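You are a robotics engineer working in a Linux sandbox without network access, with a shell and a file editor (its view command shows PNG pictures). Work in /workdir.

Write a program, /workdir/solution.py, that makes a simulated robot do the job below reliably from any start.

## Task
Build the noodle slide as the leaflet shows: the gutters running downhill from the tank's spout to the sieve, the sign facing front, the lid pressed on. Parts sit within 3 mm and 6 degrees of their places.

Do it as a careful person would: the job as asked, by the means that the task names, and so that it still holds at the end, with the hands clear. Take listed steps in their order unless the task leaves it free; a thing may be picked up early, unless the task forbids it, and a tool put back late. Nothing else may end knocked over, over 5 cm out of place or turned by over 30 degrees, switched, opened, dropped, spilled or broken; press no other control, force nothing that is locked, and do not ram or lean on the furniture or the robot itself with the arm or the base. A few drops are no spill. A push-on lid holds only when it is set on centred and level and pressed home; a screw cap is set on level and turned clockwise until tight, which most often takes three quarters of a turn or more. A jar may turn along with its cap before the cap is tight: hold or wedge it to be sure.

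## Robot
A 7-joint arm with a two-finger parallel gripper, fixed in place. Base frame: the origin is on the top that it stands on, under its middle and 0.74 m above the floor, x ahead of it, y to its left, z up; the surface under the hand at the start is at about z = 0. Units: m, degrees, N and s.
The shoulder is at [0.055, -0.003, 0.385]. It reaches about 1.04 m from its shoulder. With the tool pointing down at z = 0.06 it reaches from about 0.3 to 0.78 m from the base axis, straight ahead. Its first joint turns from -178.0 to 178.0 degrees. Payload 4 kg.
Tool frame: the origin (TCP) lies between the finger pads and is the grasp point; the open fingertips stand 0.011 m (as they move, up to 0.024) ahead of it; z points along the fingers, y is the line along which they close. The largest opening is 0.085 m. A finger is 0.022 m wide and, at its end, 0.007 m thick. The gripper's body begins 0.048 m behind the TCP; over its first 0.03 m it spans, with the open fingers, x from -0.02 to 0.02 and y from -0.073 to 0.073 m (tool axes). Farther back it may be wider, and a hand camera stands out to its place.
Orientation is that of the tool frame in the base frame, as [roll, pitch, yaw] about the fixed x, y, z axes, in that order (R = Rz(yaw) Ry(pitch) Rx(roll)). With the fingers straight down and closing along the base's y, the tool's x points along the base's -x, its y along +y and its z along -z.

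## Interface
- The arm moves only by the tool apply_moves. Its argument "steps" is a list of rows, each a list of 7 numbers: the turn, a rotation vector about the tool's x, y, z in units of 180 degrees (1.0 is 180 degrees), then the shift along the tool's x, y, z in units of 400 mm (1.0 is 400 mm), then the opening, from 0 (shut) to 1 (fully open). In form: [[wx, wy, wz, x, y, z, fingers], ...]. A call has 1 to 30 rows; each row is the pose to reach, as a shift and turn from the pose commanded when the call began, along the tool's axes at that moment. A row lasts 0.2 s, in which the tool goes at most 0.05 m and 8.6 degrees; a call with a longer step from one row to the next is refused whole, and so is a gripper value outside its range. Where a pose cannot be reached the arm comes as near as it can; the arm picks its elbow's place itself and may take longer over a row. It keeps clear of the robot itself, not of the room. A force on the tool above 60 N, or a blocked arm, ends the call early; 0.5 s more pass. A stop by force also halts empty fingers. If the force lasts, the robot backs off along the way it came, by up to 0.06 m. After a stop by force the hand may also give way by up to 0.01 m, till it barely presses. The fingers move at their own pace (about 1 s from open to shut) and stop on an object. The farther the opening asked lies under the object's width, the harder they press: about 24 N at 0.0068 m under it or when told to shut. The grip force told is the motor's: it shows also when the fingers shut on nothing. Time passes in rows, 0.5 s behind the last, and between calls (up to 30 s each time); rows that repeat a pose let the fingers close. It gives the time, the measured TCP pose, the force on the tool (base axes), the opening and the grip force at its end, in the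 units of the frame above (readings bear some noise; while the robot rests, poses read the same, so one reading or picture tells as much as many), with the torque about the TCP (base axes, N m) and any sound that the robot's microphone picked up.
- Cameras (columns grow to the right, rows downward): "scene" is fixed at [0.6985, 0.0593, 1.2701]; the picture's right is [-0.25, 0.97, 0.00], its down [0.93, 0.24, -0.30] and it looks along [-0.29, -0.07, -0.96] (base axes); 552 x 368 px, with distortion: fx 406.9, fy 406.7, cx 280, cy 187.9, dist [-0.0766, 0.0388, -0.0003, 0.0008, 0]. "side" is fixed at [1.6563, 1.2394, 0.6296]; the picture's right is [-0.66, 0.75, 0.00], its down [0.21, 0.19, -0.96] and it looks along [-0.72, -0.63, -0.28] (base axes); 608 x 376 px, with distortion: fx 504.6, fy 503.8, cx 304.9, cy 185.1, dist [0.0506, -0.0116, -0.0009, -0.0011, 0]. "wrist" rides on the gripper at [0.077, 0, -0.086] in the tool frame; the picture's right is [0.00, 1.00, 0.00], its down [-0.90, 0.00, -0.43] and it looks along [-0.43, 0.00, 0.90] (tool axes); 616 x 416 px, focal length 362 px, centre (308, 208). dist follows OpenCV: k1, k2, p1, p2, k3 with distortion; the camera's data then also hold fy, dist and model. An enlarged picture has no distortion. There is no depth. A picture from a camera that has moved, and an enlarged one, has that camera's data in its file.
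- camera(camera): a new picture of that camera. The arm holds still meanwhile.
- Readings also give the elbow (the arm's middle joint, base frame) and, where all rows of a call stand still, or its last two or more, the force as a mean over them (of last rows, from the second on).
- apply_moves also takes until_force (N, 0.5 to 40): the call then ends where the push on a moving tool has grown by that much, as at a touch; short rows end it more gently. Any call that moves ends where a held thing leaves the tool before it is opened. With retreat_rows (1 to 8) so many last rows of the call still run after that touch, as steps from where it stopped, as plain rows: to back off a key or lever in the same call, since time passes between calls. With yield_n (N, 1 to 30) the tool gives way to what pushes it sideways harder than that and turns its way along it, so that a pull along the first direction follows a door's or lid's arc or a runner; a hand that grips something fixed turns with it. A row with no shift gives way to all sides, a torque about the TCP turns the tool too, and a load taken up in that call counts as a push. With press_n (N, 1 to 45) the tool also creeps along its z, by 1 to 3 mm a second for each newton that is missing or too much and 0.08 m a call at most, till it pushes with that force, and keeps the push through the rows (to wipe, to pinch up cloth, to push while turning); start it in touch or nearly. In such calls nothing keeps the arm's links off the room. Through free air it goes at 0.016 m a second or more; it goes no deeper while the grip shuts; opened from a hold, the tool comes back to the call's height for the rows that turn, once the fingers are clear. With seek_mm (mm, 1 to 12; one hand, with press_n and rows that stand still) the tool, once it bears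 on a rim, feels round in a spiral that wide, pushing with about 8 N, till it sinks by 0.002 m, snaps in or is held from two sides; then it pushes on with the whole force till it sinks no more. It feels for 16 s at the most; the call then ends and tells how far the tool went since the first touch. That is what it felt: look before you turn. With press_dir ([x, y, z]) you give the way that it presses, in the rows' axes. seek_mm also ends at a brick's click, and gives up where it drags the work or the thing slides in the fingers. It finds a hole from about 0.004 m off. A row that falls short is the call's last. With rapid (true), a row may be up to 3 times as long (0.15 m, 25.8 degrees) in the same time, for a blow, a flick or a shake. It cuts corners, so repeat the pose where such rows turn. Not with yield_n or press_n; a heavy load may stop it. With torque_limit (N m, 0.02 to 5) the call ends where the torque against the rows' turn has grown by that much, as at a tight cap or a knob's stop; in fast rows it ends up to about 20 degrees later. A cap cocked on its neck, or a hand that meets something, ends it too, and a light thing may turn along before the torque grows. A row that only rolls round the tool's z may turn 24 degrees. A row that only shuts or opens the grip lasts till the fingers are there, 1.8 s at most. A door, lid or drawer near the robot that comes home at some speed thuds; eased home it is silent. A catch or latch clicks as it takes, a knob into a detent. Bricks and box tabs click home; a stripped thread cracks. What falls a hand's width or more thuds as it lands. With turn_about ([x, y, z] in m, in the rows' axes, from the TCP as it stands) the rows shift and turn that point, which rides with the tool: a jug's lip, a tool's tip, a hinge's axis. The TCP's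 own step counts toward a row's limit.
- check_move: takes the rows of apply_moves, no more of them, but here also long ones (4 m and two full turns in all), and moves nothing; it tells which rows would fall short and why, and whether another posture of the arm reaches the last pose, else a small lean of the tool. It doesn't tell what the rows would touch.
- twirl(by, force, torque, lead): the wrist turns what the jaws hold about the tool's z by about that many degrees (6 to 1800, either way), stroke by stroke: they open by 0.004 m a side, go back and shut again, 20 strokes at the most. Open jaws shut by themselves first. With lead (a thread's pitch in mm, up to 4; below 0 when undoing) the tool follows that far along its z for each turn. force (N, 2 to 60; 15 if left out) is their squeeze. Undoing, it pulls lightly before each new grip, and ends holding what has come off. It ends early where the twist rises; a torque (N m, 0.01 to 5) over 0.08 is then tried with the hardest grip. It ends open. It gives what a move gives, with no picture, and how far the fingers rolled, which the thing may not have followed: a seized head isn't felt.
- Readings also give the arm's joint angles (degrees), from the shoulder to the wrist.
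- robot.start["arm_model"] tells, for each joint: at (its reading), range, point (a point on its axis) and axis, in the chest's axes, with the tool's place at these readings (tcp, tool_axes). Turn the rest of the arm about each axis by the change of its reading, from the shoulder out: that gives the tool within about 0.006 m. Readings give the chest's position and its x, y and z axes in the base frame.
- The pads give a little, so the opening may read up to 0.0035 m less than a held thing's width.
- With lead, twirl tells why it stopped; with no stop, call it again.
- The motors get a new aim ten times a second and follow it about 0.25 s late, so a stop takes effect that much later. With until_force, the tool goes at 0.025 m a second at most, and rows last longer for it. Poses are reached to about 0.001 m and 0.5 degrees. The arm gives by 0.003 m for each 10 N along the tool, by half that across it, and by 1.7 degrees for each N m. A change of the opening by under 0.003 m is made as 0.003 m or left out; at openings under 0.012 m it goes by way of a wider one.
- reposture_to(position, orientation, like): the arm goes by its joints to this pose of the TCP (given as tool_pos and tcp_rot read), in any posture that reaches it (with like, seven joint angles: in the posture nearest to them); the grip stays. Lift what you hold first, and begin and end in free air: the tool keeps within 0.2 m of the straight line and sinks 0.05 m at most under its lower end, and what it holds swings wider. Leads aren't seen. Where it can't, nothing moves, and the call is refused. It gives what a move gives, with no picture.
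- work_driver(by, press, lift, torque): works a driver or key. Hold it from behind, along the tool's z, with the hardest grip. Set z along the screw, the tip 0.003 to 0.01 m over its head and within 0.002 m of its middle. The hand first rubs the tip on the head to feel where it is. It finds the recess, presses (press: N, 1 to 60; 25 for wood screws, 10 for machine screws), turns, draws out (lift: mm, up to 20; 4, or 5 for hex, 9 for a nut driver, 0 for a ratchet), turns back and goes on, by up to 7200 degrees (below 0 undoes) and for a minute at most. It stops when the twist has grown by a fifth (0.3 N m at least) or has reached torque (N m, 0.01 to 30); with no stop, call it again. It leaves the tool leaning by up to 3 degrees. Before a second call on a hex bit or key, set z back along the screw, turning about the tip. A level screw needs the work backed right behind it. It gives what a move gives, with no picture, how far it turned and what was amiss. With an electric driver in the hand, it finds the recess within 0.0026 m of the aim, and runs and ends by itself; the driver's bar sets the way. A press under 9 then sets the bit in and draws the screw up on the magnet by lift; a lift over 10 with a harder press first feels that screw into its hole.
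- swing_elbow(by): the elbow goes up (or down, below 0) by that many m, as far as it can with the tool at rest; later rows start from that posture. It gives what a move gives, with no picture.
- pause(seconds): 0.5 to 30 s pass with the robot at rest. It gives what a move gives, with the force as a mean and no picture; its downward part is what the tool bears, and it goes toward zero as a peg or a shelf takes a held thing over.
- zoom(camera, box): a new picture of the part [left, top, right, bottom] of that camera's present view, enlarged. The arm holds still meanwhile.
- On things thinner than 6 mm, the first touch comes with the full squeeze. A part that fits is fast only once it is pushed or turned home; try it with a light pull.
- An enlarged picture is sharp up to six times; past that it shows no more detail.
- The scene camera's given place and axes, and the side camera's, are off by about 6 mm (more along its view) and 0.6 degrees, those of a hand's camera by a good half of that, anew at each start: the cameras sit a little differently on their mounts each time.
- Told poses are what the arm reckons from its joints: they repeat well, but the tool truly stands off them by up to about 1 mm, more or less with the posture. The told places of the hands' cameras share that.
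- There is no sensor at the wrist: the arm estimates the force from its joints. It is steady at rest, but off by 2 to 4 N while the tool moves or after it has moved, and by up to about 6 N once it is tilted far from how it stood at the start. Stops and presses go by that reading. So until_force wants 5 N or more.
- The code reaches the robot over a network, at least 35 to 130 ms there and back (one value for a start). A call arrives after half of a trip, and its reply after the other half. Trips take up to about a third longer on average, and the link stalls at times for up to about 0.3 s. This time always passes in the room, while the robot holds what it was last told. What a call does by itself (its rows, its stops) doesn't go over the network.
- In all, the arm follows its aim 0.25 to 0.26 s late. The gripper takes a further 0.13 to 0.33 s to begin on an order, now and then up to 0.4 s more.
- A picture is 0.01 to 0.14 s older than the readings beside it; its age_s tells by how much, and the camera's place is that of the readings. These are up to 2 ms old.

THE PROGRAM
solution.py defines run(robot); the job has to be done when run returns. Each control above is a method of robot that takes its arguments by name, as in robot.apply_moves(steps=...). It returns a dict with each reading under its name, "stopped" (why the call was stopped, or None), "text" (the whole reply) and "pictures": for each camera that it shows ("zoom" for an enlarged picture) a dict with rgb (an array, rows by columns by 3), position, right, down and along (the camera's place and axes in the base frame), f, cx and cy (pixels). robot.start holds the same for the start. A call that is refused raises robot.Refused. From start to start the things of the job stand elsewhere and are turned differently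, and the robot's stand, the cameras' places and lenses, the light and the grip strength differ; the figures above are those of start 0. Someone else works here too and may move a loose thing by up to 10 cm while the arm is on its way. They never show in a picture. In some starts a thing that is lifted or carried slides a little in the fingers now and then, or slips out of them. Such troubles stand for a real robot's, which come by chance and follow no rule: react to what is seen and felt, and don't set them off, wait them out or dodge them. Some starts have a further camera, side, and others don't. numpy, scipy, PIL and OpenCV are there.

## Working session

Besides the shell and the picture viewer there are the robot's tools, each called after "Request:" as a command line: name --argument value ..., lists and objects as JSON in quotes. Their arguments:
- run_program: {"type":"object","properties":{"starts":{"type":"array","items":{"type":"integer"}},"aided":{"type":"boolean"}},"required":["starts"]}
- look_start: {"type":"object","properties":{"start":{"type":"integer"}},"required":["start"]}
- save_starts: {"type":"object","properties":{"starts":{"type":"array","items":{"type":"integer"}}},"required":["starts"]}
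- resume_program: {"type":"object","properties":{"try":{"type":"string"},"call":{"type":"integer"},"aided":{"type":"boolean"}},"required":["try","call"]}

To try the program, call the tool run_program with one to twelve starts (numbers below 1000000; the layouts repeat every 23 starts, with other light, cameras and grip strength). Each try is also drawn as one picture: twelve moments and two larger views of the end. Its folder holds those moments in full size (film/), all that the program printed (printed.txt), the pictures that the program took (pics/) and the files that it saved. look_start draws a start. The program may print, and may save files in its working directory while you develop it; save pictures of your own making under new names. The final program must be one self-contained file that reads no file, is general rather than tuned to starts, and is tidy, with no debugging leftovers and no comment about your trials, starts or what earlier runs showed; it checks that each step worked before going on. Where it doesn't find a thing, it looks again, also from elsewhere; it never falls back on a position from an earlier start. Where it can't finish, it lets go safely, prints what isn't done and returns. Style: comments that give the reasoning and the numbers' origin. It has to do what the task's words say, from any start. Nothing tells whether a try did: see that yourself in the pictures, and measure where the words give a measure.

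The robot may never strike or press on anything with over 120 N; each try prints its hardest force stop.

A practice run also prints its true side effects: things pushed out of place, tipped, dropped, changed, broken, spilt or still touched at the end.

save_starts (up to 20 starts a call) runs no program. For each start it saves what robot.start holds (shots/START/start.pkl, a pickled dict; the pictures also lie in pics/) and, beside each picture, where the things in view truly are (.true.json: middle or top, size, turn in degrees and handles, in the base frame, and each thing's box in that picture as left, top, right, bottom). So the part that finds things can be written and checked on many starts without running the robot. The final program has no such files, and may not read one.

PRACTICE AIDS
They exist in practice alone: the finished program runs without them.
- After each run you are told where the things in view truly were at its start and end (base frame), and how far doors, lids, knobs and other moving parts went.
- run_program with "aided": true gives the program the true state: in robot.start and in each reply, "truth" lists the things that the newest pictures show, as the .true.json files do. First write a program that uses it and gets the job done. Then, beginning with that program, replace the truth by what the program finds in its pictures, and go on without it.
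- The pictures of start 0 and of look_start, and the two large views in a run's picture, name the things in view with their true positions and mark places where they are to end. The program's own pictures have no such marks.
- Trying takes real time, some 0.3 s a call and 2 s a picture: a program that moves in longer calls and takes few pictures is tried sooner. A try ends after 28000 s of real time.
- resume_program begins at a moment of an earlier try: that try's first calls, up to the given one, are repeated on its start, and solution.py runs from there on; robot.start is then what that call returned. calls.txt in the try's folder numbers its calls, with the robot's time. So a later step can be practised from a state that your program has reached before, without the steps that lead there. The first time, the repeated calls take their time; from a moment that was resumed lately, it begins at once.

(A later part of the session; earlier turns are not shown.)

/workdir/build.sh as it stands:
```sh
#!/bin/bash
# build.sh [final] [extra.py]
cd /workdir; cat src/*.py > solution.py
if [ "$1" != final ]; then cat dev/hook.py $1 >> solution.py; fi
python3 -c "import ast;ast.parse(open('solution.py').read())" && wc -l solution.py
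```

Request:
run_program --starts '[92,97,104,110]'

```text
start 92: the program ran to its end; ended at 2378 s after 1136 calls; force stops 0; side effects: none; picture: runs/026_start92/film.png
truly, at the start (base frame, m): slide board middle [0.314, -0.067, 0.016], turned 85.0 degrees; one ring bamboo pole middle [0.202, 0.496, 0.038], turned 119.0 degrees; two ring bamboo pole middle [-0.024, 0.459, 0.058], turned 28.0 degrees; three ring bamboo pole middle [0.2, 0.33, 0.085], turned 90.0 degrees; four ring bamboo pole middle [0.14, 0.39, 0.105], turned 90.0 degrees; five ring bamboo pole middle [0.14, 0.27, 0.125], turned 90.0 degrees; six ring bamboo pole middle [0.14, 0.33, 0.145], turned 90.0 degrees; bamboo gutter middle [0.546, -0.498, 0.024], turned -102.0 degrees; bamboo gutter middle [0.425, -0.448, 0.024], turned 86.0 degrees; bamboo gutter middle [0.345, -0.426, 0.024], turned 90.0 degrees; bamboo gutter middle [0.261, -0.408, 0.024], turned 76.0 degrees; bamboo gutter middle [0.158, -0.41, 0.024], turned 91.0 degrees; wooden tub middle [0.318, 0.254, 0.018], turned 75.0 degrees; noodle sieve middle [0.309, 0.44, 0.018], turned -7.0 degrees; dipping cup middle [0.509, 0.145, 0.024], turned 45.0 degrees; dipping cup middle [0.519, 0.273, 0.024], turned 122.0 degrees
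truly, at the end (base frame, m): slide board middle [0.314, -0.067, 0.016], turned 85.0 degrees; one ring bamboo pole middle [0.386, -0.113, 0.049], turned -5.0 degrees; two ring bamboo pole middle [0.398, 0.031, 0.069], turned -95.0 degrees; three ring bamboo pole middle [0.31, 0.098, 0.089], turned -94.0 degrees; four ring bamboo pole middle [0.242, 0.009, 0.109], turned -4.0 degrees; five ring bamboo pole middle [-0.051, 0.169, 0.014], turned -122.0 degrees; six ring bamboo pole middle [0.351, 0.464, 0.015], turned 150.0 degrees; bamboo gutter middle [0.546, -0.498, 0.024], turned -102.0 degrees; bamboo gutter middle [0.425, -0.448, 0.024], turned 86.0 degrees; bamboo gutter middle [0.345, -0.426, 0.024], turned 90.0 degrees; bamboo gutter middle [0.261, -0.408, 0.024], turned 76.0 degrees; bamboo gutter middle [0.158, -0.41, 0.024], turned 91.0 degrees; wooden tub middle [0.366, -0.22, 0.044], turned -40.0 degrees; noodle sieve middle [0.365, -0.22, 0.058], turned -87.0 degrees; dipping cup middle [0.318, 0.018, 0.05], turned 7.0 degrees; dipping cup middle [0.311, -0.073, 0.05], turned 163.0 degrees
T 80 travel it has slipped out of the fingers
T 124 lift it isn't in the fingers as it was
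T 132 put it isn't in the fingers as it was
T 141 put it isn't in the fingers as it was
T 178 grasp it isn't where it was
T 252 travel it has slipped out of the fingers
T 311 grasp the hand touched something on its way in
T 359 travel it has slipped out of the fingers
T 479 travel it has slipped out of the fingers
T 548 travel it has slipped out of the fingers
T 667 travel it has slipped out of the fingers
T 694 go the hand or its load touched something
T 697 go the hand or its load touched something
T 823 choose there is no way to take hold of it
T 910 choose there is no way to take hold of it
T 994 choose it isn't to be found
T 1081 choose there is no way to take hold of it
T 1133 choose there is no way to take hold of it
Not done: the 5-ring pole in its hole. there is no way to take hold of it
Not done: the 6-ring pole in its hole.
Not done: the gutter on the 1-ring pole.
Not done: the gutter on the 2-ring pole.
Not done: the gutter on the 3-ring pole.
Not done: the gutter on the 4-ring pole.
Not done: the gutter on the 5-ring pole.
Not done: the tank on the 6-ring pole.
Not done: the sign in its hole.
Not done: the lid pressed on the tank.
calls 1136 cpu 491

start 97: the program ran to its end; ended at 2002 s after 840 calls; force stops 0; side effects: none; picture: runs/026_start97/film.png
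truly, at the start (base frame, m): slide board middle [0.318, -0.025, 0.016], turned -93.0 degrees; one ring bamboo pole middle [0.133, 0.543, 0.038], turned -56.0 degrees; two ring bamboo pole middle [0.262, 0.358, 0.058], turned 97.0 degrees; three ring bamboo pole middle [0.2, 0.33, 0.085], turned 90.0 degrees; four ring bamboo pole middle [0.14, 0.39, 0.105], turned 90.0 degrees; five ring bamboo pole middle [0.14, 0.27, 0.125], turned 90.0 degrees; six ring bamboo pole middle [0.14, 0.33, 0.145], turned 90.0 degrees; bamboo gutter middle [0.472, -0.408, 0.024], turned 90.0 degrees; bamboo gutter middle [0.4, -0.402, 0.024], turned 82.0 degrees; bamboo gutter middle [0.324, -0.353, 0.024], turned 91.0 degrees; bamboo gutter middle [0.247, -0.45, 0.024], turned 81.0 degrees; bamboo gutter middle [0.161, -0.414, 0.024], turned 89.0 degrees; wooden tub middle [0.377, 0.302, 0.018], turned -44.0 degrees; noodle sieve middle [0.304, 0.489, 0.018], turned -163.0 degrees; dipping cup middle [0.452, 0.539, 0.024], turned -105.0 degrees; dipping cup middle [0.518, 0.347, 0.024], turned 32.0 degrees
truly, at the end (base frame, m): slide board middle [0.318, -0.025, 0.016], turned -93.0 degrees; one ring bamboo pole middle [0.245, 0.019, 0.049], turned -93.0 degrees; two ring bamboo pole middle [0.238, -0.126, 0.069], turned 177.0 degrees; three ring bamboo pole middle [0.328, -0.19, 0.089], turned 178.0 degrees; four ring bamboo pole middle [0.392, -0.098, 0.109], turned -3.0 degrees; five ring bamboo pole middle [0.194, 0.215, 0.015], turned -86.0 degrees; six ring bamboo pole middle [0.14, 0.33, 0.145], turned 90.0 degrees; bamboo gutter middle [0.472, -0.408, 0.024], turned 90.0 degrees; bamboo gutter middle [0.4, -0.402, 0.024], turned 82.0 degrees; bamboo gutter middle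 [0.324, -0.353, 0.024], turned 91.0 degrees; bamboo gutter middle [0.247, -0.45, 0.024], turned 81.0 degrees; bamboo gutter middle [0.161, -0.414, 0.024], turned 89.0 degrees; wooden tub middle [0.262, 0.126, 0.044], turned 52.0 degrees; noodle sieve middle [0.259, 0.124, 0.058], turned 177.0 degrees; dipping cup middle [0.316, -0.109, 0.05], turned -135.0 degrees; dipping cup middle [0.32, -0.02, 0.05], turned 4.0 degrees
T 42 grasp it isn't where it was
T 112 travel it has slipped out of the fingers
T 207 travel it has slipped out of the fingers
T 325 travel it has slipped out of the fingers
T 404 travel it has slipped out of the fingers
T 500 travel it has slipped out of the fingers
T 570 travel it has slipped out of the fingers
T 604 choose there is no way to take hold of it
T 649 choose there is no way to take hold of it
T 685 choose there is no way to take hold of it
T 722 choose there is no way to take hold of it
T 758 choose there is no way to take hold of it
T 795 choose there is no way to take hold of it
T 837 choose there is no way to take hold of it
Not done: the 5-ring pole in its hole. there is no way to take hold of it
Not done: the 6-ring pole in its hole.
Not done: the gutter on the 1-ring pole.
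Not done: the gutter on the 2-ring pole.
Not done: the gutter on the 3-ring pole.
Not done: the gutter on the 4-ring pole.
Not done: the gutter on the 5-ring pole.
Not done: the tank on the 6-ring pole.
Not done: the sign in its hole.
Not done: the lid pressed on the tank.
calls 840 cpu 526

start 104: the program ran to its end; ended at 2659 s after 1294 calls; force stops 0; side effects: none; picture: runs/026_start104/film.png
truly, at the start (base frame, m): slide board middle [0.305, -0.026, 0.016], turned 88.0 degrees; one ring bamboo pole middle [0.273, 0.241, 0.038], turned -44.0 degrees; two ring bamboo pole middle [-0.011, 0.286, 0.014], turned -172.0 degrees; three ring bamboo pole middle [0.2, 0.33, 0.085], turned 90.0 degrees; four ring bamboo pole middle [0.14, 0.39, 0.105], turned 90.0 degrees; five ring bamboo pole middle [0.14, 0.27, 0.125], turned 90.0 degrees; six ring bamboo pole middle [0.14, 0.33, 0.145], turned 90.0 degrees; bamboo gutter middle [0.52, -0.355, 0.024], turned -76.0 degrees; bamboo gutter middle [0.406, -0.377, 0.024], turned 95.0 degrees; bamboo gutter middle [0.329, -0.419, 0.024], turned 83.0 degrees; bamboo gutter middle [0.237, -0.439, 0.024], turned 87.0 degrees; bamboo gutter middle [0.132, -0.395, 0.024], turned 93.0 degrees; wooden tub middle [0.389, 0.289, 0.018], turned -179.0 degrees; noodle sieve middle [0.322, 0.456, 0.018], turned 143.0 degrees; dipping cup middle [0.503, 0.209, 0.024], turned 167.0 degrees; dipping cup middle [0.542, 0.426, 0.024], turned 14.0 degrees
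truly, at the end (base frame, m): slide board middle [0.305, -0.026, 0.016], turned 88.0 degrees; one ring bamboo pole middle [0.38, -0.068, 0.049], turned -92.0 degrees; two ring bamboo pole middle [0.384, 0.076, 0.069], turned -92.0 degrees; three ring bamboo pole middle [0.293, 0.14, 0.089], turned 88.0 degrees; four ring bamboo pole middle [0.23, 0.046, 0.109], turned -1.0 degrees; five ring bamboo pole middle [0.226, -0.099, 0.129], turned -2.0 degrees; six ring bamboo pole middle [0.222, -0.211, 0.149], turned -2.0 degrees; bamboo gutter middle [0.384, 0.078, 0.135], turned -91.0 degrees; bamboo gutter middle [0.23, 0.045, 0.215], turned 88.0 degrees; bamboo gutter middle [0.292, 0.139, 0.175], turned -2.0 degrees; bamboo gutter middle [0.38, -0.067, 0.095], turned -92.0 degrees; bamboo gutter middle [0.226, -0.1, 0.255], turned 88.0 degrees; wooden tub middle [0.364, -0.176, 0.044], turned 151.0 degrees; noodle sieve middle [0.364, -0.177, 0.058], turned 106.0 degrees; dipping cup middle [0.302, -0.032, 0.05], turned 147.0 degrees; dipping cup middle [0.307, 0.058, 0.05], turned -5.0 degrees
T 81 travel it has slipped out of the fingers
T 175 travel it has slipped out of the fingers
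T 311 travel it has slipped out of the fingers
T 406 travel it has slipped out of the fingers
T 605 travel it has slipped out of the fingers
T 753 travel it has slipped out of the fingers
T 816 put the hand can't put it there as it holds 
T 955 do it doesn't stay in the fingers or where 
T 1112 travel it has slipped out of the fingers
calls 1294 cpu 464

start 110: the program ran to its end; ended at 3790 s after 1765 calls; force stops 0; side effects: ns lid on the floor; picture: runs/026_start110/film.png
truly, at the start (base frame, m): slide board middle [0.302, -0.058, 0.016], turned -85.0 degrees; one ring bamboo pole middle [0.262, 0.565, 0.038], turned -95.0 degrees; two ring bamboo pole middle [0.178, 0.587, 0.058], turned -9.0 degrees; three ring bamboo pole middle [0.1, 0.33, 0.085], turned 90.0 degrees; four ring bamboo pole middle [0.04, 0.39, 0.105], turned 90.0 degrees; five ring bamboo pole middle [0.04, 0.27, 0.125], turned 90.0 degrees; six ring bamboo pole middle [0.04, 0.33, 0.145], turned 90.0 degrees; bamboo gutter middle [0.401, -0.437, 0.024], turned 107.0 degrees; bamboo gutter middle [0.309, -0.412, 0.024], turned 91.0 degrees; bamboo gutter middle [0.238, -0.447, 0.024], turned 86.0 degrees; bamboo gutter middle [0.151, -0.418, 0.024], turned 78.0 degrees; bamboo gutter middle [0.043, -0.37, 0.024], turned 107.0 degrees; wooden tub middle [0.207, 0.258, 0.018], turned 110.0 degrees; noodle sieve middle [0.204, 0.425, 0.018], turned 84.0 degrees; dipping cup middle [0.344, 0.266, 0.024], turned -175.0 degrees; dipping cup middle [0.431, 0.252, 0.024], turned 51.0 degrees
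truly, at the end (base frame, m): slide board middle [0.302, -0.058, 0.016], turned -85.0 degrees; one ring bamboo pole middle [0.223, -0.025, 0.049], turned 5.0 degrees; two ring bamboo pole middle [0.236, -0.169, 0.069], turned 95.0 degrees; three ring bamboo pole middle [0.334, -0.221, 0.089], turned 5.0 degrees; four ring bamboo pole middle [0.385, -0.121, 0.109], turned 5.0 degrees; five ring bamboo pole middle [0.372, 0.023, 0.129], turned 5.0 degrees; six ring bamboo pole middle [0.362, 0.135, 0.149], turned -175.0 degrees; bamboo gutter middle [0.335, -0.221, 0.175], turned -175.0 degrees; bamboo gutter middle [0.385, -0.12, 0.215], turned -85.0 degrees; bamboo gutter middle [0.372, 0.024, 0.255], turned -85.0 degrees; bamboo gutter middle [0.224, -0.026, 0.095], turned 95.0 degrees; bamboo gutter middle [0.236, -0.17, 0.135], turned 95.0 degrees; wooden tub middle [0.224, 0.084, 0.044], turned 104.0 degrees; noodle sieve middle [0.223, 0.084, 0.058], turned 115.0 degrees; dipping cup middle [0.304, -0.052, 0.05], turned 137.0 degrees; dipping cup middle [0.312, -0.142, 0.05], turned 21.0 degrees
T 72 travel it has slipped out of the fingers
T 139 travel it has slipped out of the fingers
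T 231 travel it has slipped out of the fingers
T 302 travel it has slipped out of the fingers
T 427 travel it has slipped out of the fingers
T 549 travel it has slipped out of the fingers
T 646 travel it has slipped out of the fingers
T 715 travel it has slipped out of the fingers
T 808 travel it has slipped out of the fingers
T 941 travel it has slipped out of the fingers
T 1043 put the hand can't put it there as it holds 
T 1123 travel it has slipped out of the fingers
T 1212 choose it isn't to be found
T 1293 choose it isn't to be found
T 1381 choose it isn't to be found
T 1473 choose it isn't to be found
T 1552 choose it isn't to be found
T 1651 choose it isn't to be found
T 1762 choose it isn't to be found
Not done: the lid pressed on the tank. it isn't to be found
calls 1765 cpu 819
```

```bash
cd /workdir && export OMP_NUM_THREADS=1 OPENBLAS_NUM_THREADS=1; python dev/odd.py 026_start97 | tail -45; ls runs/026_start97 runs/026_start97/film; cat dev/t_dig.py; cat dev/ends.py; cat dev/raw.py
```

```text
 17 #604 PUT NOTE search 6p 8 merit 0.84 agree 0.62 1091 True [0.173 0.214 0.015] lean 90 
 17 #604 PUT NOTE stock done 8 missing [] cpu 268
 18 #604 PUT NOTE dig 5p [0.193 0.215 0.015] -> None
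 18 #604 PUT !! TROUBLE in choose there is no way to take hold of it
 18 #629 PUT NOTE search 5p 6 merit 0.85 agree 0.65 839 True [0.194 0.215 0.015] lean 90 
 18 #629 PUT NOTE search 6p 6 merit 0.62 agree 0.58 773 False [0.173 0.214 0.015] lean 90 
 18 #641 PUT NOTE search 6p 8 merit 0.83 agree 0.60 1118 False [0.173 0.214 0.015] lean 90 
 18 #649 PUT NOTE stock done 8 missing [] cpu 328
 19 #649 PUT NOTE dig 5p [0.193 0.215 0.015] -> None
 19 #649 PUT !! TROUBLE in choose there is no way to take hold of it
 19 #673 PUT NOTE search 5p 6 merit 0.79 agree 0.64 764 True [0.194 0.216 0.016] lean 90 
 19 #673 PUT NOTE search 6p 6 merit 0.61 agree 0.59 717 False [0.174 0.214 0.016] lean 90 
 19 #685 PUT  5p q=0.65 [-1.2 0.1 -1.4 | 3.8 0.6 0.2] 
 19 #685 PUT NOTE search 6p 8 merit 0.78 agree 0.60 1056 False [0.173 0.214 0.015] lean 90 
 19 #685 PUT NOTE stock done 8 missing [] cpu 365
 20 #685 PUT NOTE dig 5p [0.193 0.215 0.015] -> None
 20 #685 PUT !! TROUBLE in choose there is no way to take hold of it
 20 #709 PUT NOTE search 5p 6 merit 0.75 agree 0.65 743 True [0.194 0.215 0.015] lean 90 
 20 #709 PUT NOTE search 6p 6 merit 0.55 agree 0.57 685 False [0.174 0.214 0.015] lean 90 
 20 #722 PUT NOTE search 6p 8 merit 0.75 agree 0.60 1030 False [0.173 0.214 0.015] lean 90 
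 20 #722 PUT NOTE stock done 8 missing [] cpu 400
 21 #722 PUT NOTE dig 5p [0.193 0.215 0.015] -> None
 21 #722 PUT !! TROUBLE in choose there is no way to take hold of it
 21 #746 PUT  6p q=0.62 [-0.6 0.5 -4.3 | 0.6 0.3 2.6] 
 21 #746 PUT NOTE search 5p 6 merit 0.82 agree 0.66 782 True [0.194 0.216 0.015] lean 90 
 21 #746 PUT NOTE search 6p 6 merit 0.59 agree 0.58 697 False [0.174 0.214 0.015] lean 90 
 21 #758 PUT  5p q=0.68 [-0.3 -0.1 0.1 | -2.5 -0.1 0.2] 
 21 #758 PUT NOTE search 6p 8 merit 0.79 agree 0.61 1036 False [0.173 0.214 0.015] lean 90 
 21 #758 PUT NOTE stock done 8 missing [] cpu 432
 22 #758 PUT NOTE dig 5p [0.193 0.215 0.015] -> None
 22 #758 PUT !! TROUBLE in choose there is no way to take hold of it
 22 #782 PUT NOTE search 5p 6 merit 0.80 agree 0.63 838 True [0.194 0.216 0.015] lean 90 
 22 #782 PUT NOTE search 6p 6 merit 0.64 agree 0.60 746 True [0.174 0.214 0.016] lean 90 
 22 #795 PUT  5p q=0.66 [-0.6 -1.1 -1.0 | 2.6 -0.2 0.3] 
 22 #795 PUT NOTE search 6p 8 merit 0.83 agree 0.61 1095 True [0.173 0.214 0.015] lean 90 
 22 #795 PUT NOTE stock done 8 missing [] cpu 465
 23 #795 PUT NOTE dig 5p [0.193 0.215 0.015] -> None
 23 #795 PUT !! TROUBLE in choose there is no way to take hold of it
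 23 #818 PUT NOTE search 5p 6 merit 0.85 agree 0.65 833 True [0.194 0.215 0.015] lean 90 
 23 #818 PUT NOTE search 6p 6 merit 0.64 agree 0.58 767 True [0.174 0.214 0.016] lean 90 
 23 #829 PUT  5p q=0.68 [-0.4 -0.1 -0.3 | 2.2 0.2 0.0] 
 23 #829 PUT NOTE search 6p 8 merit 0.83 agree 0.61 1106 True [0.173 0.214 0.015] lean 90 
 23 #837 PUT NOTE stock done 8 missing [] cpu 524
 24 #837 PUT NOTE dig 5p [0.193 0.215 0.015] -> None
 24 #837 PUT !! TROUBLE in choose there is no way to take hold of it
runs/026_start97:
before0.pkl
before112.pkl
before207.pkl
before325.pkl
before404.pkl
before42.pkl
before500.pkl
before570.pkl
before604.pkl
before649.pkl
before685.pkl
before722.pkl
before758.pkl
before795.pkl
before837.pkl
calls.txt
film
film.png
log.txt
pics
printed.txt
solution.py
state.pkl
stock143.pkl
stock238.pkl
stock34.pkl
stock361.pkl
stock434.pkl
stock532.pkl
stock604.pkl
stock649.pkl
stock685.pkl
stock722.pkl
stock74.pkl
stock758.pkl
stock795.pkl
stock837.pkl

runs/026_start97/film:
00_0s.png
01_75s.png
02_112s.png
03_193s.png
04_314s.png
05_441s.png
06_690s.png
07_899s.png
08_1109s.png
09_1379s.png
10_1621s.png
11_2002s.png
from rep import *
import _all
def job_from(run,n):
    r=Run(run); st=pickle.load(open(f'{r.dir}/stock{n}.pkl','rb')); j=Job.__new__(Job); j.steps=leaflet_steps(); j.shunned=[]
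    R=r.things(dict(things=[])); T=[Thing(SH[nm],p.copy(),f) if nm in SH else R[nm=='wall'] for (nm,p),f in zip(st['things'],st['fallen'])]
    j.things=T; j.area=r.final['area']; j.table=R[0]; j.board=[t for t in T if t.shape is BOARD][0]; j.rack=[t for t in T if t.shape is RACK][0]; j.board_home=j.board.pose
    for s,i in zip(j.steps,st['parts']):
        if i is not None: s.finish(T[i],j.seat(s).carrier)
    return j
def play(j,moves=8):
    for _ in range(moves):
        step=next((s for s in j.steps if not s.part),None)
        if not step: return
        t0=time.time(); goal=j.seat(step)
        try: th,g,seat=j.choose(step,goal)
        except Trouble as e: print('  NONE',e,f'{time.time()-t0:.0f}s'); return
        for o in j.steps:
            if o.part is th: o.undo()
        a=th.pose@g.pose; c,_,seat,var=plan(th.shape,[g],None,[seat],[],Obstacles(j.without(th)),[]); b=seat.pose@var@g.pose
        r1=route(unpolar([0,.38,.45,0,0,0]),a@shift(z=-HOVER),g.hand,None,Obstacles(j.things),j.area,0)
        r2=route(raised(a,.03),raised(b,.043),hand_shape(round(g.width),round(g.width)),Thing(th.shape,inverse(g.pose)),Obstacles(j.without(th)),j.area,0)
        print(f'  step {j.steps.index(step)}: {th.shape.name} {th.middle.round(2)} f{th.fallen:d} -> {seat.carrier.shape.name}/{lean(seat.pose):.0f} {seat.pose[:3,3].round(2)} w{g.width:.0f} {180-lean(a):.0f}>{180-lean(b):.0f} c{c:.1f}',bool(r1),bool(r2),f'{time.time()-t0:.0f}s',flush=True)
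        th.pose=seat.rest.pose; th.fallen=False
        if seat is goal: step.finish(th,goal.carrier)
if __name__=='__main__':
    j=job_from(sys.argv[1],sys.argv[2]); play(j,int(sys.argv[3]))
import sys,glob,cv2,numpy as np
ims=[]
for d in [d for a in sys.argv[1:] for d in sorted(glob.glob(f'/workdir/runs/{a}*'),key=lambda d:int(d.split('start')[-1]))]:
    im=cv2.imread(sorted(glob.glob(d+'/film/*.png'))[-1])[70:310,170:450]; im=cv2.resize(im,None,fx=1.35,fy=1.35,interpolation=cv2.INTER_CUBIC)
    cv2.putText(im,d.split('start')[-1],(5,20),0,.7,(0,255,255),2); ims.append(im)
while len(ims)%4: ims.append(0*ims[0])
cv2.imwrite('/workdir/view/e.png',np.vstack([np.hstack(ims[i:i+4]) for i in range(0,len(ims),4)]))
from rep import *
r=Run(sys.argv[2]); calls=[min(r.calls,key=lambda c:abs(c-int(a))) for a in sys.argv[3:]]
ims=[]
for c in calls:
    im=np.ascontiguousarray(r.view(c).rgb[:,:,::-1]); cv2.putText(im,str(c),(5,18),0,.6,(0,255,255),1); ims.append(im)
montage(ims,f'/workdir/view/{sys.argv[1]}.png',2 if len(calls) in (2,4) else 3,1.1 if len(calls) in (1,2,4) else .8)
```

```bash
cd /workdir && python dev/odd.py 026_start92 | tail -60
```

```text
 19 #766 PUT  6p q=0.74 [-29.4 3.2 -19.2 | -21.9 18.8 -3.1] 
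 19 #766 PUT NOTE search 5p 8 merit 0.36 agree 0.75 197 False [-0.05 0.171 0.018] lean 88 
 19 #766 PUT NOTE stock done 8 missing ['6p'] cpu 281
 19 #791 PUT NOTE search 6p 6 merit 0.58 agree 0.86 303 True [0.02 0.382 0.016] lean 90 
 19 #791 PUT NOTE search 5p 6 merit 0.53 agree 0.78 313 False [0.029 0.399 0.015] lean 90 
 19 #800 PUT NOTE search 5p 8 merit 0.86 agree 0.77 699 False [0.029 0.398 0.015] lean 90 
 19 #800 PUT NOTE stock done 8 missing [] cpu 309
 20 #800 PUT NOTE dig 6p [0.02 0.381 0.015] -> 6p
 20 #800 PUT NOTE detour table [418.8 584.1 14.8 | 87.8 -23.5 -23.5]
 21 #823 PUT NOTE dig 5p [-0.051 0.172 0.018] -> None
 21 #823 PUT !! TROUBLE in choose there is no way to take hold of it
 21 #849 PUT NOTE search 5p 6 merit 0.15 agree 0.61 84 True [-0.029 0.195 0.048] lean 84 
 21 #849 PUT NOTE search 6p 6 merit 0.21 agree 0.79 64 True [-0.021 0.174 0.046] lean 81 
 21 #858 PUT  6p q=0.73 [-7.7 -3.0 -10.5 | 85.5 -40.3 2.8] 
 21 #858 PUT NOTE search 5p 8 merit 0.37 agree 0.74 215 False [-0.051 0.169 0.015] lean 90 
 21 #858 PUT NOTE stock done 8 missing ['6p'] cpu 338
 21 #882 PUT NOTE search 6p 6 merit 0.88 agree 0.84 611 True [0.352 0.464 0.015] lean 90 
 21 #882 PUT NOTE search 5p 6 merit 0.86 agree 0.78 626 True [0.342 0.447 0.015] lean 90 
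 21 #891 PUT  6p q=0.84 [0.3 0.1 -0.4 | -2.3 -3.7 0.0] 
 21 #891 PUT NOTE search 5p 8 merit 1.08 agree 0.75 965 True [0.342 0.447 0.015] lean 90 
 21 #891 PUT NOTE stock done 8 missing [] cpu 364
 22 #891 PUT NOTE dig 6p [0.352 0.464 0.015] -> 6p
 22 #891 PUT NOTE detour table [281.2 345.9 14.8 | 29.6 110.4 110.4]
 23 #910 PUT NOTE dig 5p [-0.052 0.169 0.015] -> None
 23 #910 PUT !! TROUBLE in choose there is no way to take hold of it
 23 #935 PUT  6p q=0.85 [-3.2 1.4 -0.2 | 0.0 -0.0 -0.3] 
 23 #935 PUT NOTE search 5p 6 merit -0.46 agree 0.02 569 False [ 0.224 -0.135 0.129] lean 0 
 23 #935 PUT NOTE stock done 8 missing ['5p'] cpu 374
 23 #953 PUT NOTE search 5p 6 merit 0.02 agree 0.33 44 True [-0.043 0.129 0.025] lean 83 
 23 #953 PUT NOTE search 6p 6 merit -0.06 agree 0.39 56 True [-0.023 0.141 0.01 ] lean 93 
 23 #961 PUT  5p q=0.41 [-16.8 -3.2 4.9 | 20.6 -11.0 24.2] 
 23 #961 PUT NOTE search 6p 8 merit 0.37 agree 0.73 234 True [-0.034 0.159 0.015] lean 90 
 23 #961 PUT NOTE stock done 8 missing ['5p'] cpu 393
 23 #985 PUT NOTE search 5p 6 merit 0.81 agree 0.79 556 True [0.337 0.449 0.015] lean 90 
 23 #985 PUT NOTE search 6p 6 merit 0.86 agree 0.87 545 False [0.347 0.466 0.015] lean 90 
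 23 #994 PUT NOTE search 5p 8 merit 1.02 agree 0.76 901 False [0.337 0.449 0.015] lean 90 
 23 #994 PUT NOTE stock done 8 missing ['5p'] cpu 411
 24 #994 PUT !! TROUBLE in choose it isn't to be found
 24 #1021 PUT NOTE search 5p 6 merit 0.15 agree 0.60 85 True [-0.031 0.193 0.046] lean 84 
 24 #1021 PUT NOTE search 6p 6 merit 0.20 agree 0.79 62 True [-0.023 0.173 0.042] lean 82 
 24 #1030 PUT  6p q=0.72 [-5.3 -1.2 -8.7 | 15.3 0.5 -5.2] 
 24 #1030 PUT NOTE search 5p 8 merit 0.37 agree 0.73 225 False [-0.051 0.169 0.015] lean 90 
 24 #1030 PUT NOTE stock done 8 missing ['6p'] cpu 432
 24 #1053 PUT NOTE search 6p 6 merit 0.91 agree 0.86 607 True [0.347 0.466 0.015] lean 90 
 24 #1053 PUT NOTE search 5p 6 merit 0.86 agree 0.77 624 False [0.337 0.449 0.015] lean 90 
 24 #1062 PUT NOTE search 5p 8 merit 1.10 agree 0.76 963 False [0.338 0.449 0.015] lean 90 
 24 #1062 PUT NOTE stock done 8 missing [] cpu 457
 25 #1062 PUT NOTE dig 6p [0.348 0.466 0.015] -> 6p
 25 #1062 PUT NOTE detour table [418.8 584.1 14.8 | 87.8 -23.5 -23.5]
 26 #1081 PUT NOTE dig 5p [-0.052 0.169 0.015] -> None
 26 #1081 PUT !! TROUBLE in choose there is no way to take hold of it
 26 #1105 PUT NOTE search 5p 6 merit -0.45 agree 0.03 568 False [ 0.223 -0.135 0.129] lean 0 
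 26 #1105 PUT NOTE stock done 8 missing ['5p'] cpu 468
 26 #1123 PUT NOTE search 5p 6 merit 0.22 agree 0.81 64 True [-0.053 0.17 0.011] lean 90 
 26 #1123 PUT NOTE search 6p 6 merit -0.01 agree 0.66 41 True [-0.04 0.16 0.007] lean 92 
 26 #1133 PUT  5p q=0.68 [1.4 -1.7 3.5 | -64.6 40.2 -0.6] 
 26 #1133 PUT NOTE search 6p 8 merit 0.36 agree 0.66 300 True [-0.034 0.158 0.015] lean 90 
 26 #1133 PUT NOTE stock done 8 missing [] cpu 490
 27 #1133 PUT NOTE dig 5p [-0.051 0.169 0.015] -> None
 27 #1133 PUT !! TROUBLE in choose there is no way to take hold of it
```

```bash
cd /workdir && export OMP_NUM_THREADS=1 OPENBLAS_NUM_THREADS=1; python dev/raw.py a 026_start97 596 600 638 641; python dev/raw.py b 026_start92 856 858 1130 1133
```

```text
(no output)
```

View /workdir/view/a.png

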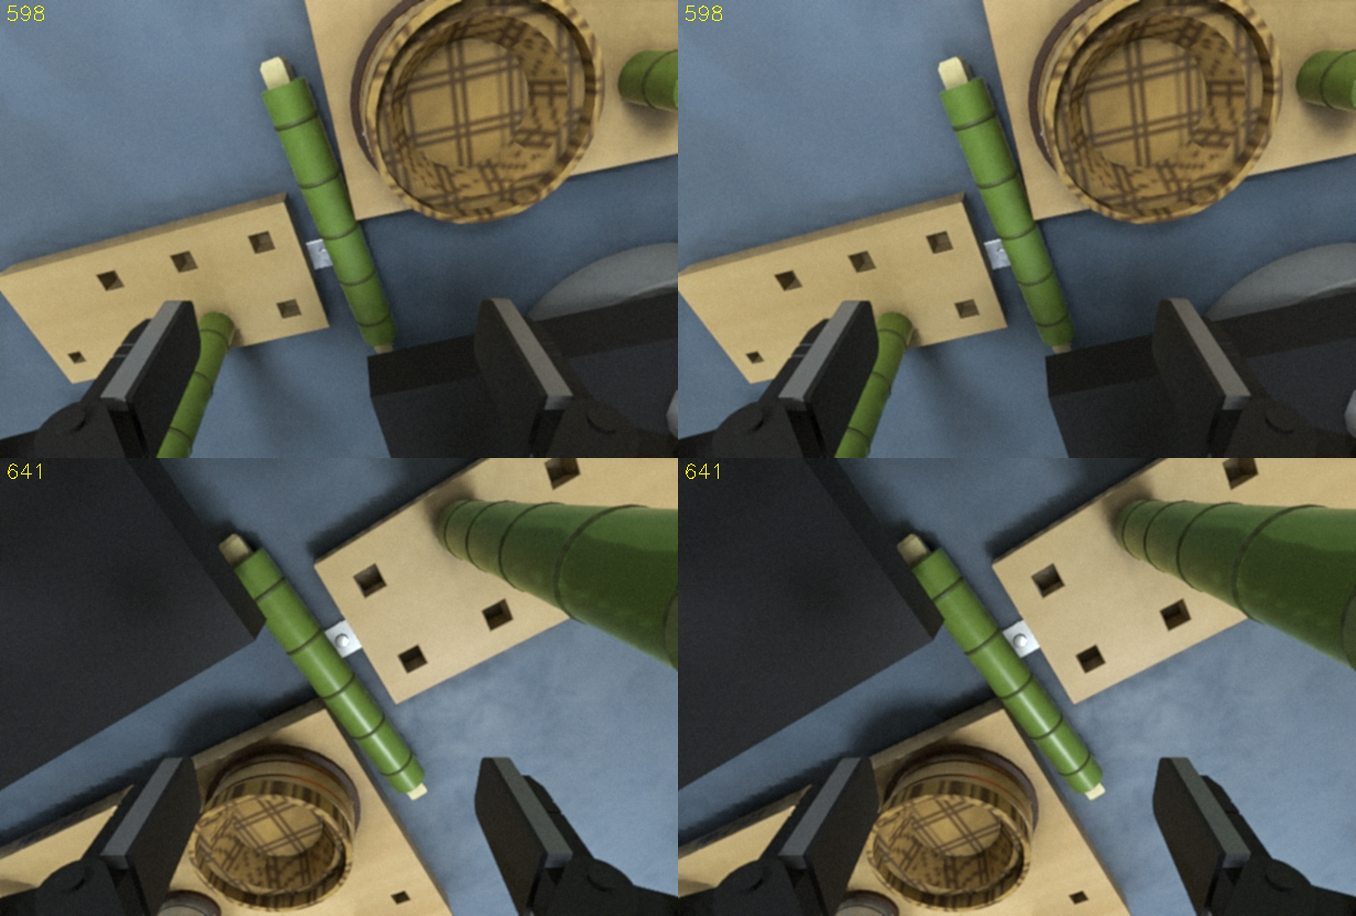

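View /workdir/view/b.png

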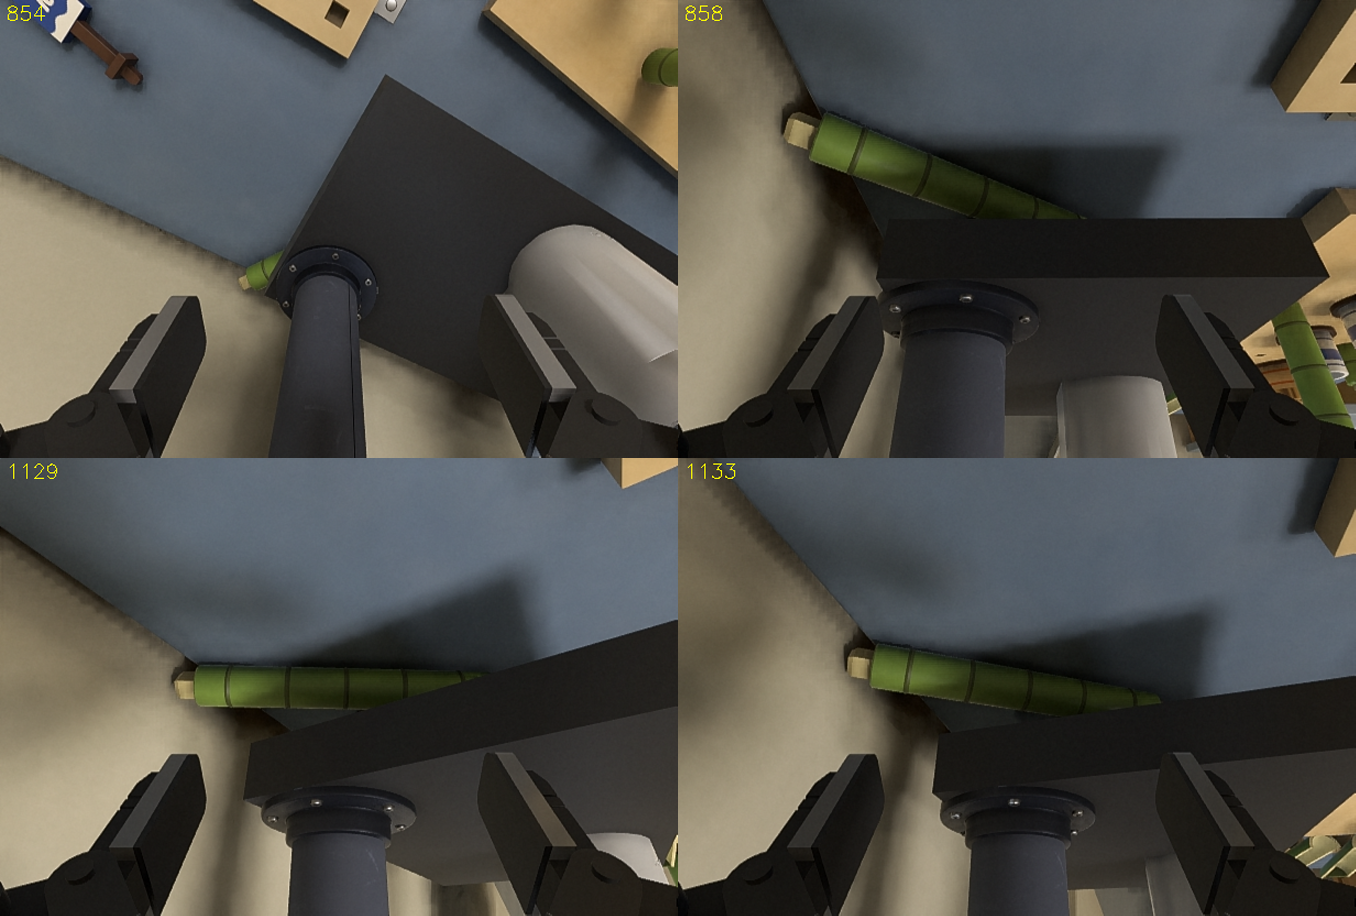

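```bash
cd /workdir && python dev/odd.py 026_start104 | awk '{n=substr($2,2)+0} n>=745 && n<=1075' | grep -v "search" | cut -c1-130 | head -60; echo; python dev/odd.py 026_start92 | awk '{n=substr($2,2)+0} (n>=75 && n<=215) || (n>=660 && n<=700)' | cut -c1-130 | head -50
```

```text
 24 #750 PUT NOTE FORCED DROP gutter [0.26 0.02 0.28]
 24 #753 PUT !! TROUBLE in travel it has slipped out of the fingers
 24 #787 PUT  4p q=0.43 [-4.2 0.8 0.1 | -0.5 0.0 -1.7] 
 24 #793 PUT  4p q=0.74 [0.5 -0.1 1.1 | -1.4 -3.4 -0.4] 
 24 #793 PUT NOTE recheck 4p in its hole LOOSE
 24 #793 PUT NOTE stock done 12 missing [] cpu 346
 25 #808 PUT  4p q=0.82 [-3.8 -0.6 0.1 | -0.2 1.5 0.1] 
 25 #810 PUT  4p q=0.80 [-3.5 -0.7 0.1 | -0.3 1.4 0.1] 
 25 #812 PUT  4p q=0.80 [-4.2 -1.0 0.2 | -0.4 1.6 0.0] 
 25 #814 PUT  feel True left [0.6 -0.3 27.1 | -0.1 -0.3 -0.2]
 25 #816 PUT  4p q=0.78 [-6.0 -1.3 -0.0 | -0.5 2.3 0.0] 
 25 #816 PUT !! TROUBLE in put the hand can't put it there as it holds it
 25 #854 PUT  gutter q=0.26 [-1.9 -0.2 3.5 | 5.4 4.2 -1.3] 
 25 #854 PUT  gutter q=0.47 [-9.7 -4.7 -8.9 | -2.3 -4.7 5.3] 
 25 #854 PUT NOTE stock done 12 missing [] cpu 358
 26 #854 PUT NOTE dig gutter [0.292 0.14 0.175] -> gutter
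 26 #854 PUT NOTE dig gutter [0.384 0.078 0.135] -> gutter
 26 #854 PUT NOTE dig gutter [0.261 0.039 0.059] -> gutter
 26 #854 PUT NOTE detour table [340.0 520.0 0.0 | 0.0 0.0 60.0]
 27 #875 PUT NOTE dig gutter [0.384 0.078 0.135] -> gutter
 27 #875 PUT NOTE dig gutter [0.261 0.039 0.059] -> gutter
 27 #875 PUT NOTE detour table [480.0 280.0 0.0 | -0.0 -0.0 -150.0]
 28 #897 PUT NOTE dig gutter [0.261 0.039 0.059] -> gutter
 28 #897 PUT NOTE detour table [161.0 -516.3 17.8 | 83.0 0.0 0.0]
 28 #902 PICK  gutter q=0.48 [-6.3 3.7 -8.5 | 0.9 -4.0 -2.0] 
 29 #902 PICK NOTE dig gutter [0.255 0.042 0.052] -> gutter
 29 #902 PICK NOTE detour table [161.0 -516.3 17.8 | 83.0 0.0 0.0]
 29 #905 PICK  gutter q=0.43 [-0.9 -0.4 -6.3 | -0.4 -8.8 -0.8] 
 30 #905 PICK NOTE dig gutter [ 0.38 -0.067 0.095] -> gutter
 30 #905 PICK NOTE dig gutter [0.255 0.041 0.049] -> gutter
 30 #905 PICK NOTE detour table [240.0 -420.0 0.0 | 0.0 0.0 120.0]
 30 #923 PUT  board [0.0 0.0 0.0 | 0.0 0.0 0.0] agree 0.34 2
 31 #929 PUT NOTE dig gutter [0.255 0.041 0.049] -> gutter
 31 #929 PUT NOTE detour table [327.3 320.0 17.8 | 27.6 102.9 116.3]
 31 #933 PICK  gutter q=0.89 [4.7 -1.5 -10.1 | -5.4 -22.7 0.3] 
 32 #933 PICK NOTE dig gutter [0.259 0.04 0.049] -> gutter
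 32 #933 PICK NOTE detour table [327.3 320.0 17.8 | 27.6 102.9 116.3]
 33 #955 PUT !! TROUBLE in do it doesn't stay in the fingers or where it is
 33 #957 PUT NOTE wander 2
 33 #978 PUT NOTE stock done 9 missing [] cpu 386

 1 #77 PUT NOTE FORCED DROP cup [0.42 0.09 0.13]
 1 #80 PUT !! TROUBLE in travel it has slipped out of the fingers
 1 #105 PUT NOTE search cup 6 merit 1.30 agree 0.65 542 True [0.416 0.089 0.059] lean 174 
 1 #114 PUT  cup q=0.58 [0.1 -0.7 3.9 | 4.7 0.1 -1.5] 
 1 #114 PUT NOTE stock done 0 missing [] cpu 62
 2 #114 PUT NOTE detour table [502.0 324.2 24.5 | 29.6 -110.4 -110.4]
 2 #124 PICK  cup q=0.38 [0.0 0.1 -0.1 | 0.0 -0.1 0.0] 
 2 #124 PICK  cup q=0.50 [0.4 -0.3 -6.1 | 0.1 0.1 1.0] 
 2 #124 PICK  cup q=0.33 [-13.7 11.2 -8.7 | -17.5 -21.3 -0.2] 
 2 #124 PICK !! TROUBLE in lift it isn't in the fingers as it was
 2 #132 PUT  cup q=0.29 [0.0 -0.1 -0.5 | -0.1 0.0 0.2] 
 2 #132 PUT  cup q=0.28 [-1.9 2.3 -32.2 | 1.3 1.5 -0.2] 
 2 #132 PUT  cup q=0.28 [15.4 -10.8 8.1 | -18.6 -32.9 1.3] 
 2 #132 PUT !! TROUBLE in put it isn't in the fingers as it was
 2 #141 PUT  cup q=0.31 [-0.1 0.0 -0.0 | -0.1 -0.2 0.2] 
 2 #141 PUT  cup q=0.34 [-7.2 12.7 -17.1 | 23.2 14.6 0.6] 
 2 #141 PUT  cup q=0.34 [-0.0 0.0 -0.0 | 0.0 0.0 0.0] 
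 2 #141 PUT !! TROUBLE in put it isn't in the fingers as it was
 2 #142 PUT  feel True left [0.9 -0.1 32.2 | -0.1 0.1 0.1]
 2 #144 PUT NOTE set down
 2 #166 PUT  cup q=0.49 [-1.6 0.4 -0.8 | 3.2 -2.3 0.6] 
 2 #166 PUT  cup q=0.51 [-0.8 1.6 -1.2 | 5.4 -2.6 0.3] 
 2 #166 PUT NOTE stock done 0 missing [] cpu 104
 3 #173 PICK  cup q=0.42 [-5.4 8.4 -6.5 | 16.3 8.2 -3.5] 
 4 #175 PICK  cup q=0.38 [0.4 -0.9 -0.8 | 0.3 -0.5 -0.9] 
 4 #178 PICK  cup q=0.31 [-0.6 -0.2 0.6 | -1.2 -0.6 -0.5] 
 4 #178 PICK !! TROUBLE in grasp it isn't where it was
 4 #180 PICK NOTE wander 2
 4 #203 PICK NOTE search cup 6 merit 2.22 agree 0.79 509 True [0.483 0.356 0.024] lean 90 
 4 #211 PICK  cup q=0.81 [0.3 -0.1 1.7 | 2.2 -4.0 -0.6] 
 4 #211 PICK NOTE stock done 0 missing [] cpu 117
 19 #664 PUT NOTE FORCED DROP 5p [0.14 0.27 0.35]
 19 #665 PUT   heard: thud
 19 #667 PUT !! TROUBLE in travel it has slipped out of the fingers
 19 #690 PUT  sign q=0.66 [-4.2 3.7 0.1 | 0.0 -0.0 -0.6] 
 19 #690 PUT NOTE search 5p 6 merit 0.17 agree 0.60 113 True [-0.03 0.197 0.047] lean 83 
 19 #690 PUT NOTE search 6p 6 merit 0.21 agree 0.82 59 True [-0.028 0.167 0.03 ] lean 82 
 19 #694 PUT  feel True left [-11.2 0.4 17.3 | 0.3 -4.0 0.5]
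 19 #694 PUT !! TROUBLE in go the hand or its load touched something
 19 #697 PUT  feel True left [-2.9 -19.1 -38.5 | 1.1 3.2 0.6]
 19 #697 PUT !! TROUBLE in go the hand or its load touched something
```

```bash
cd /workdir && ./build.sh
```

```text
2230 solution.py
```

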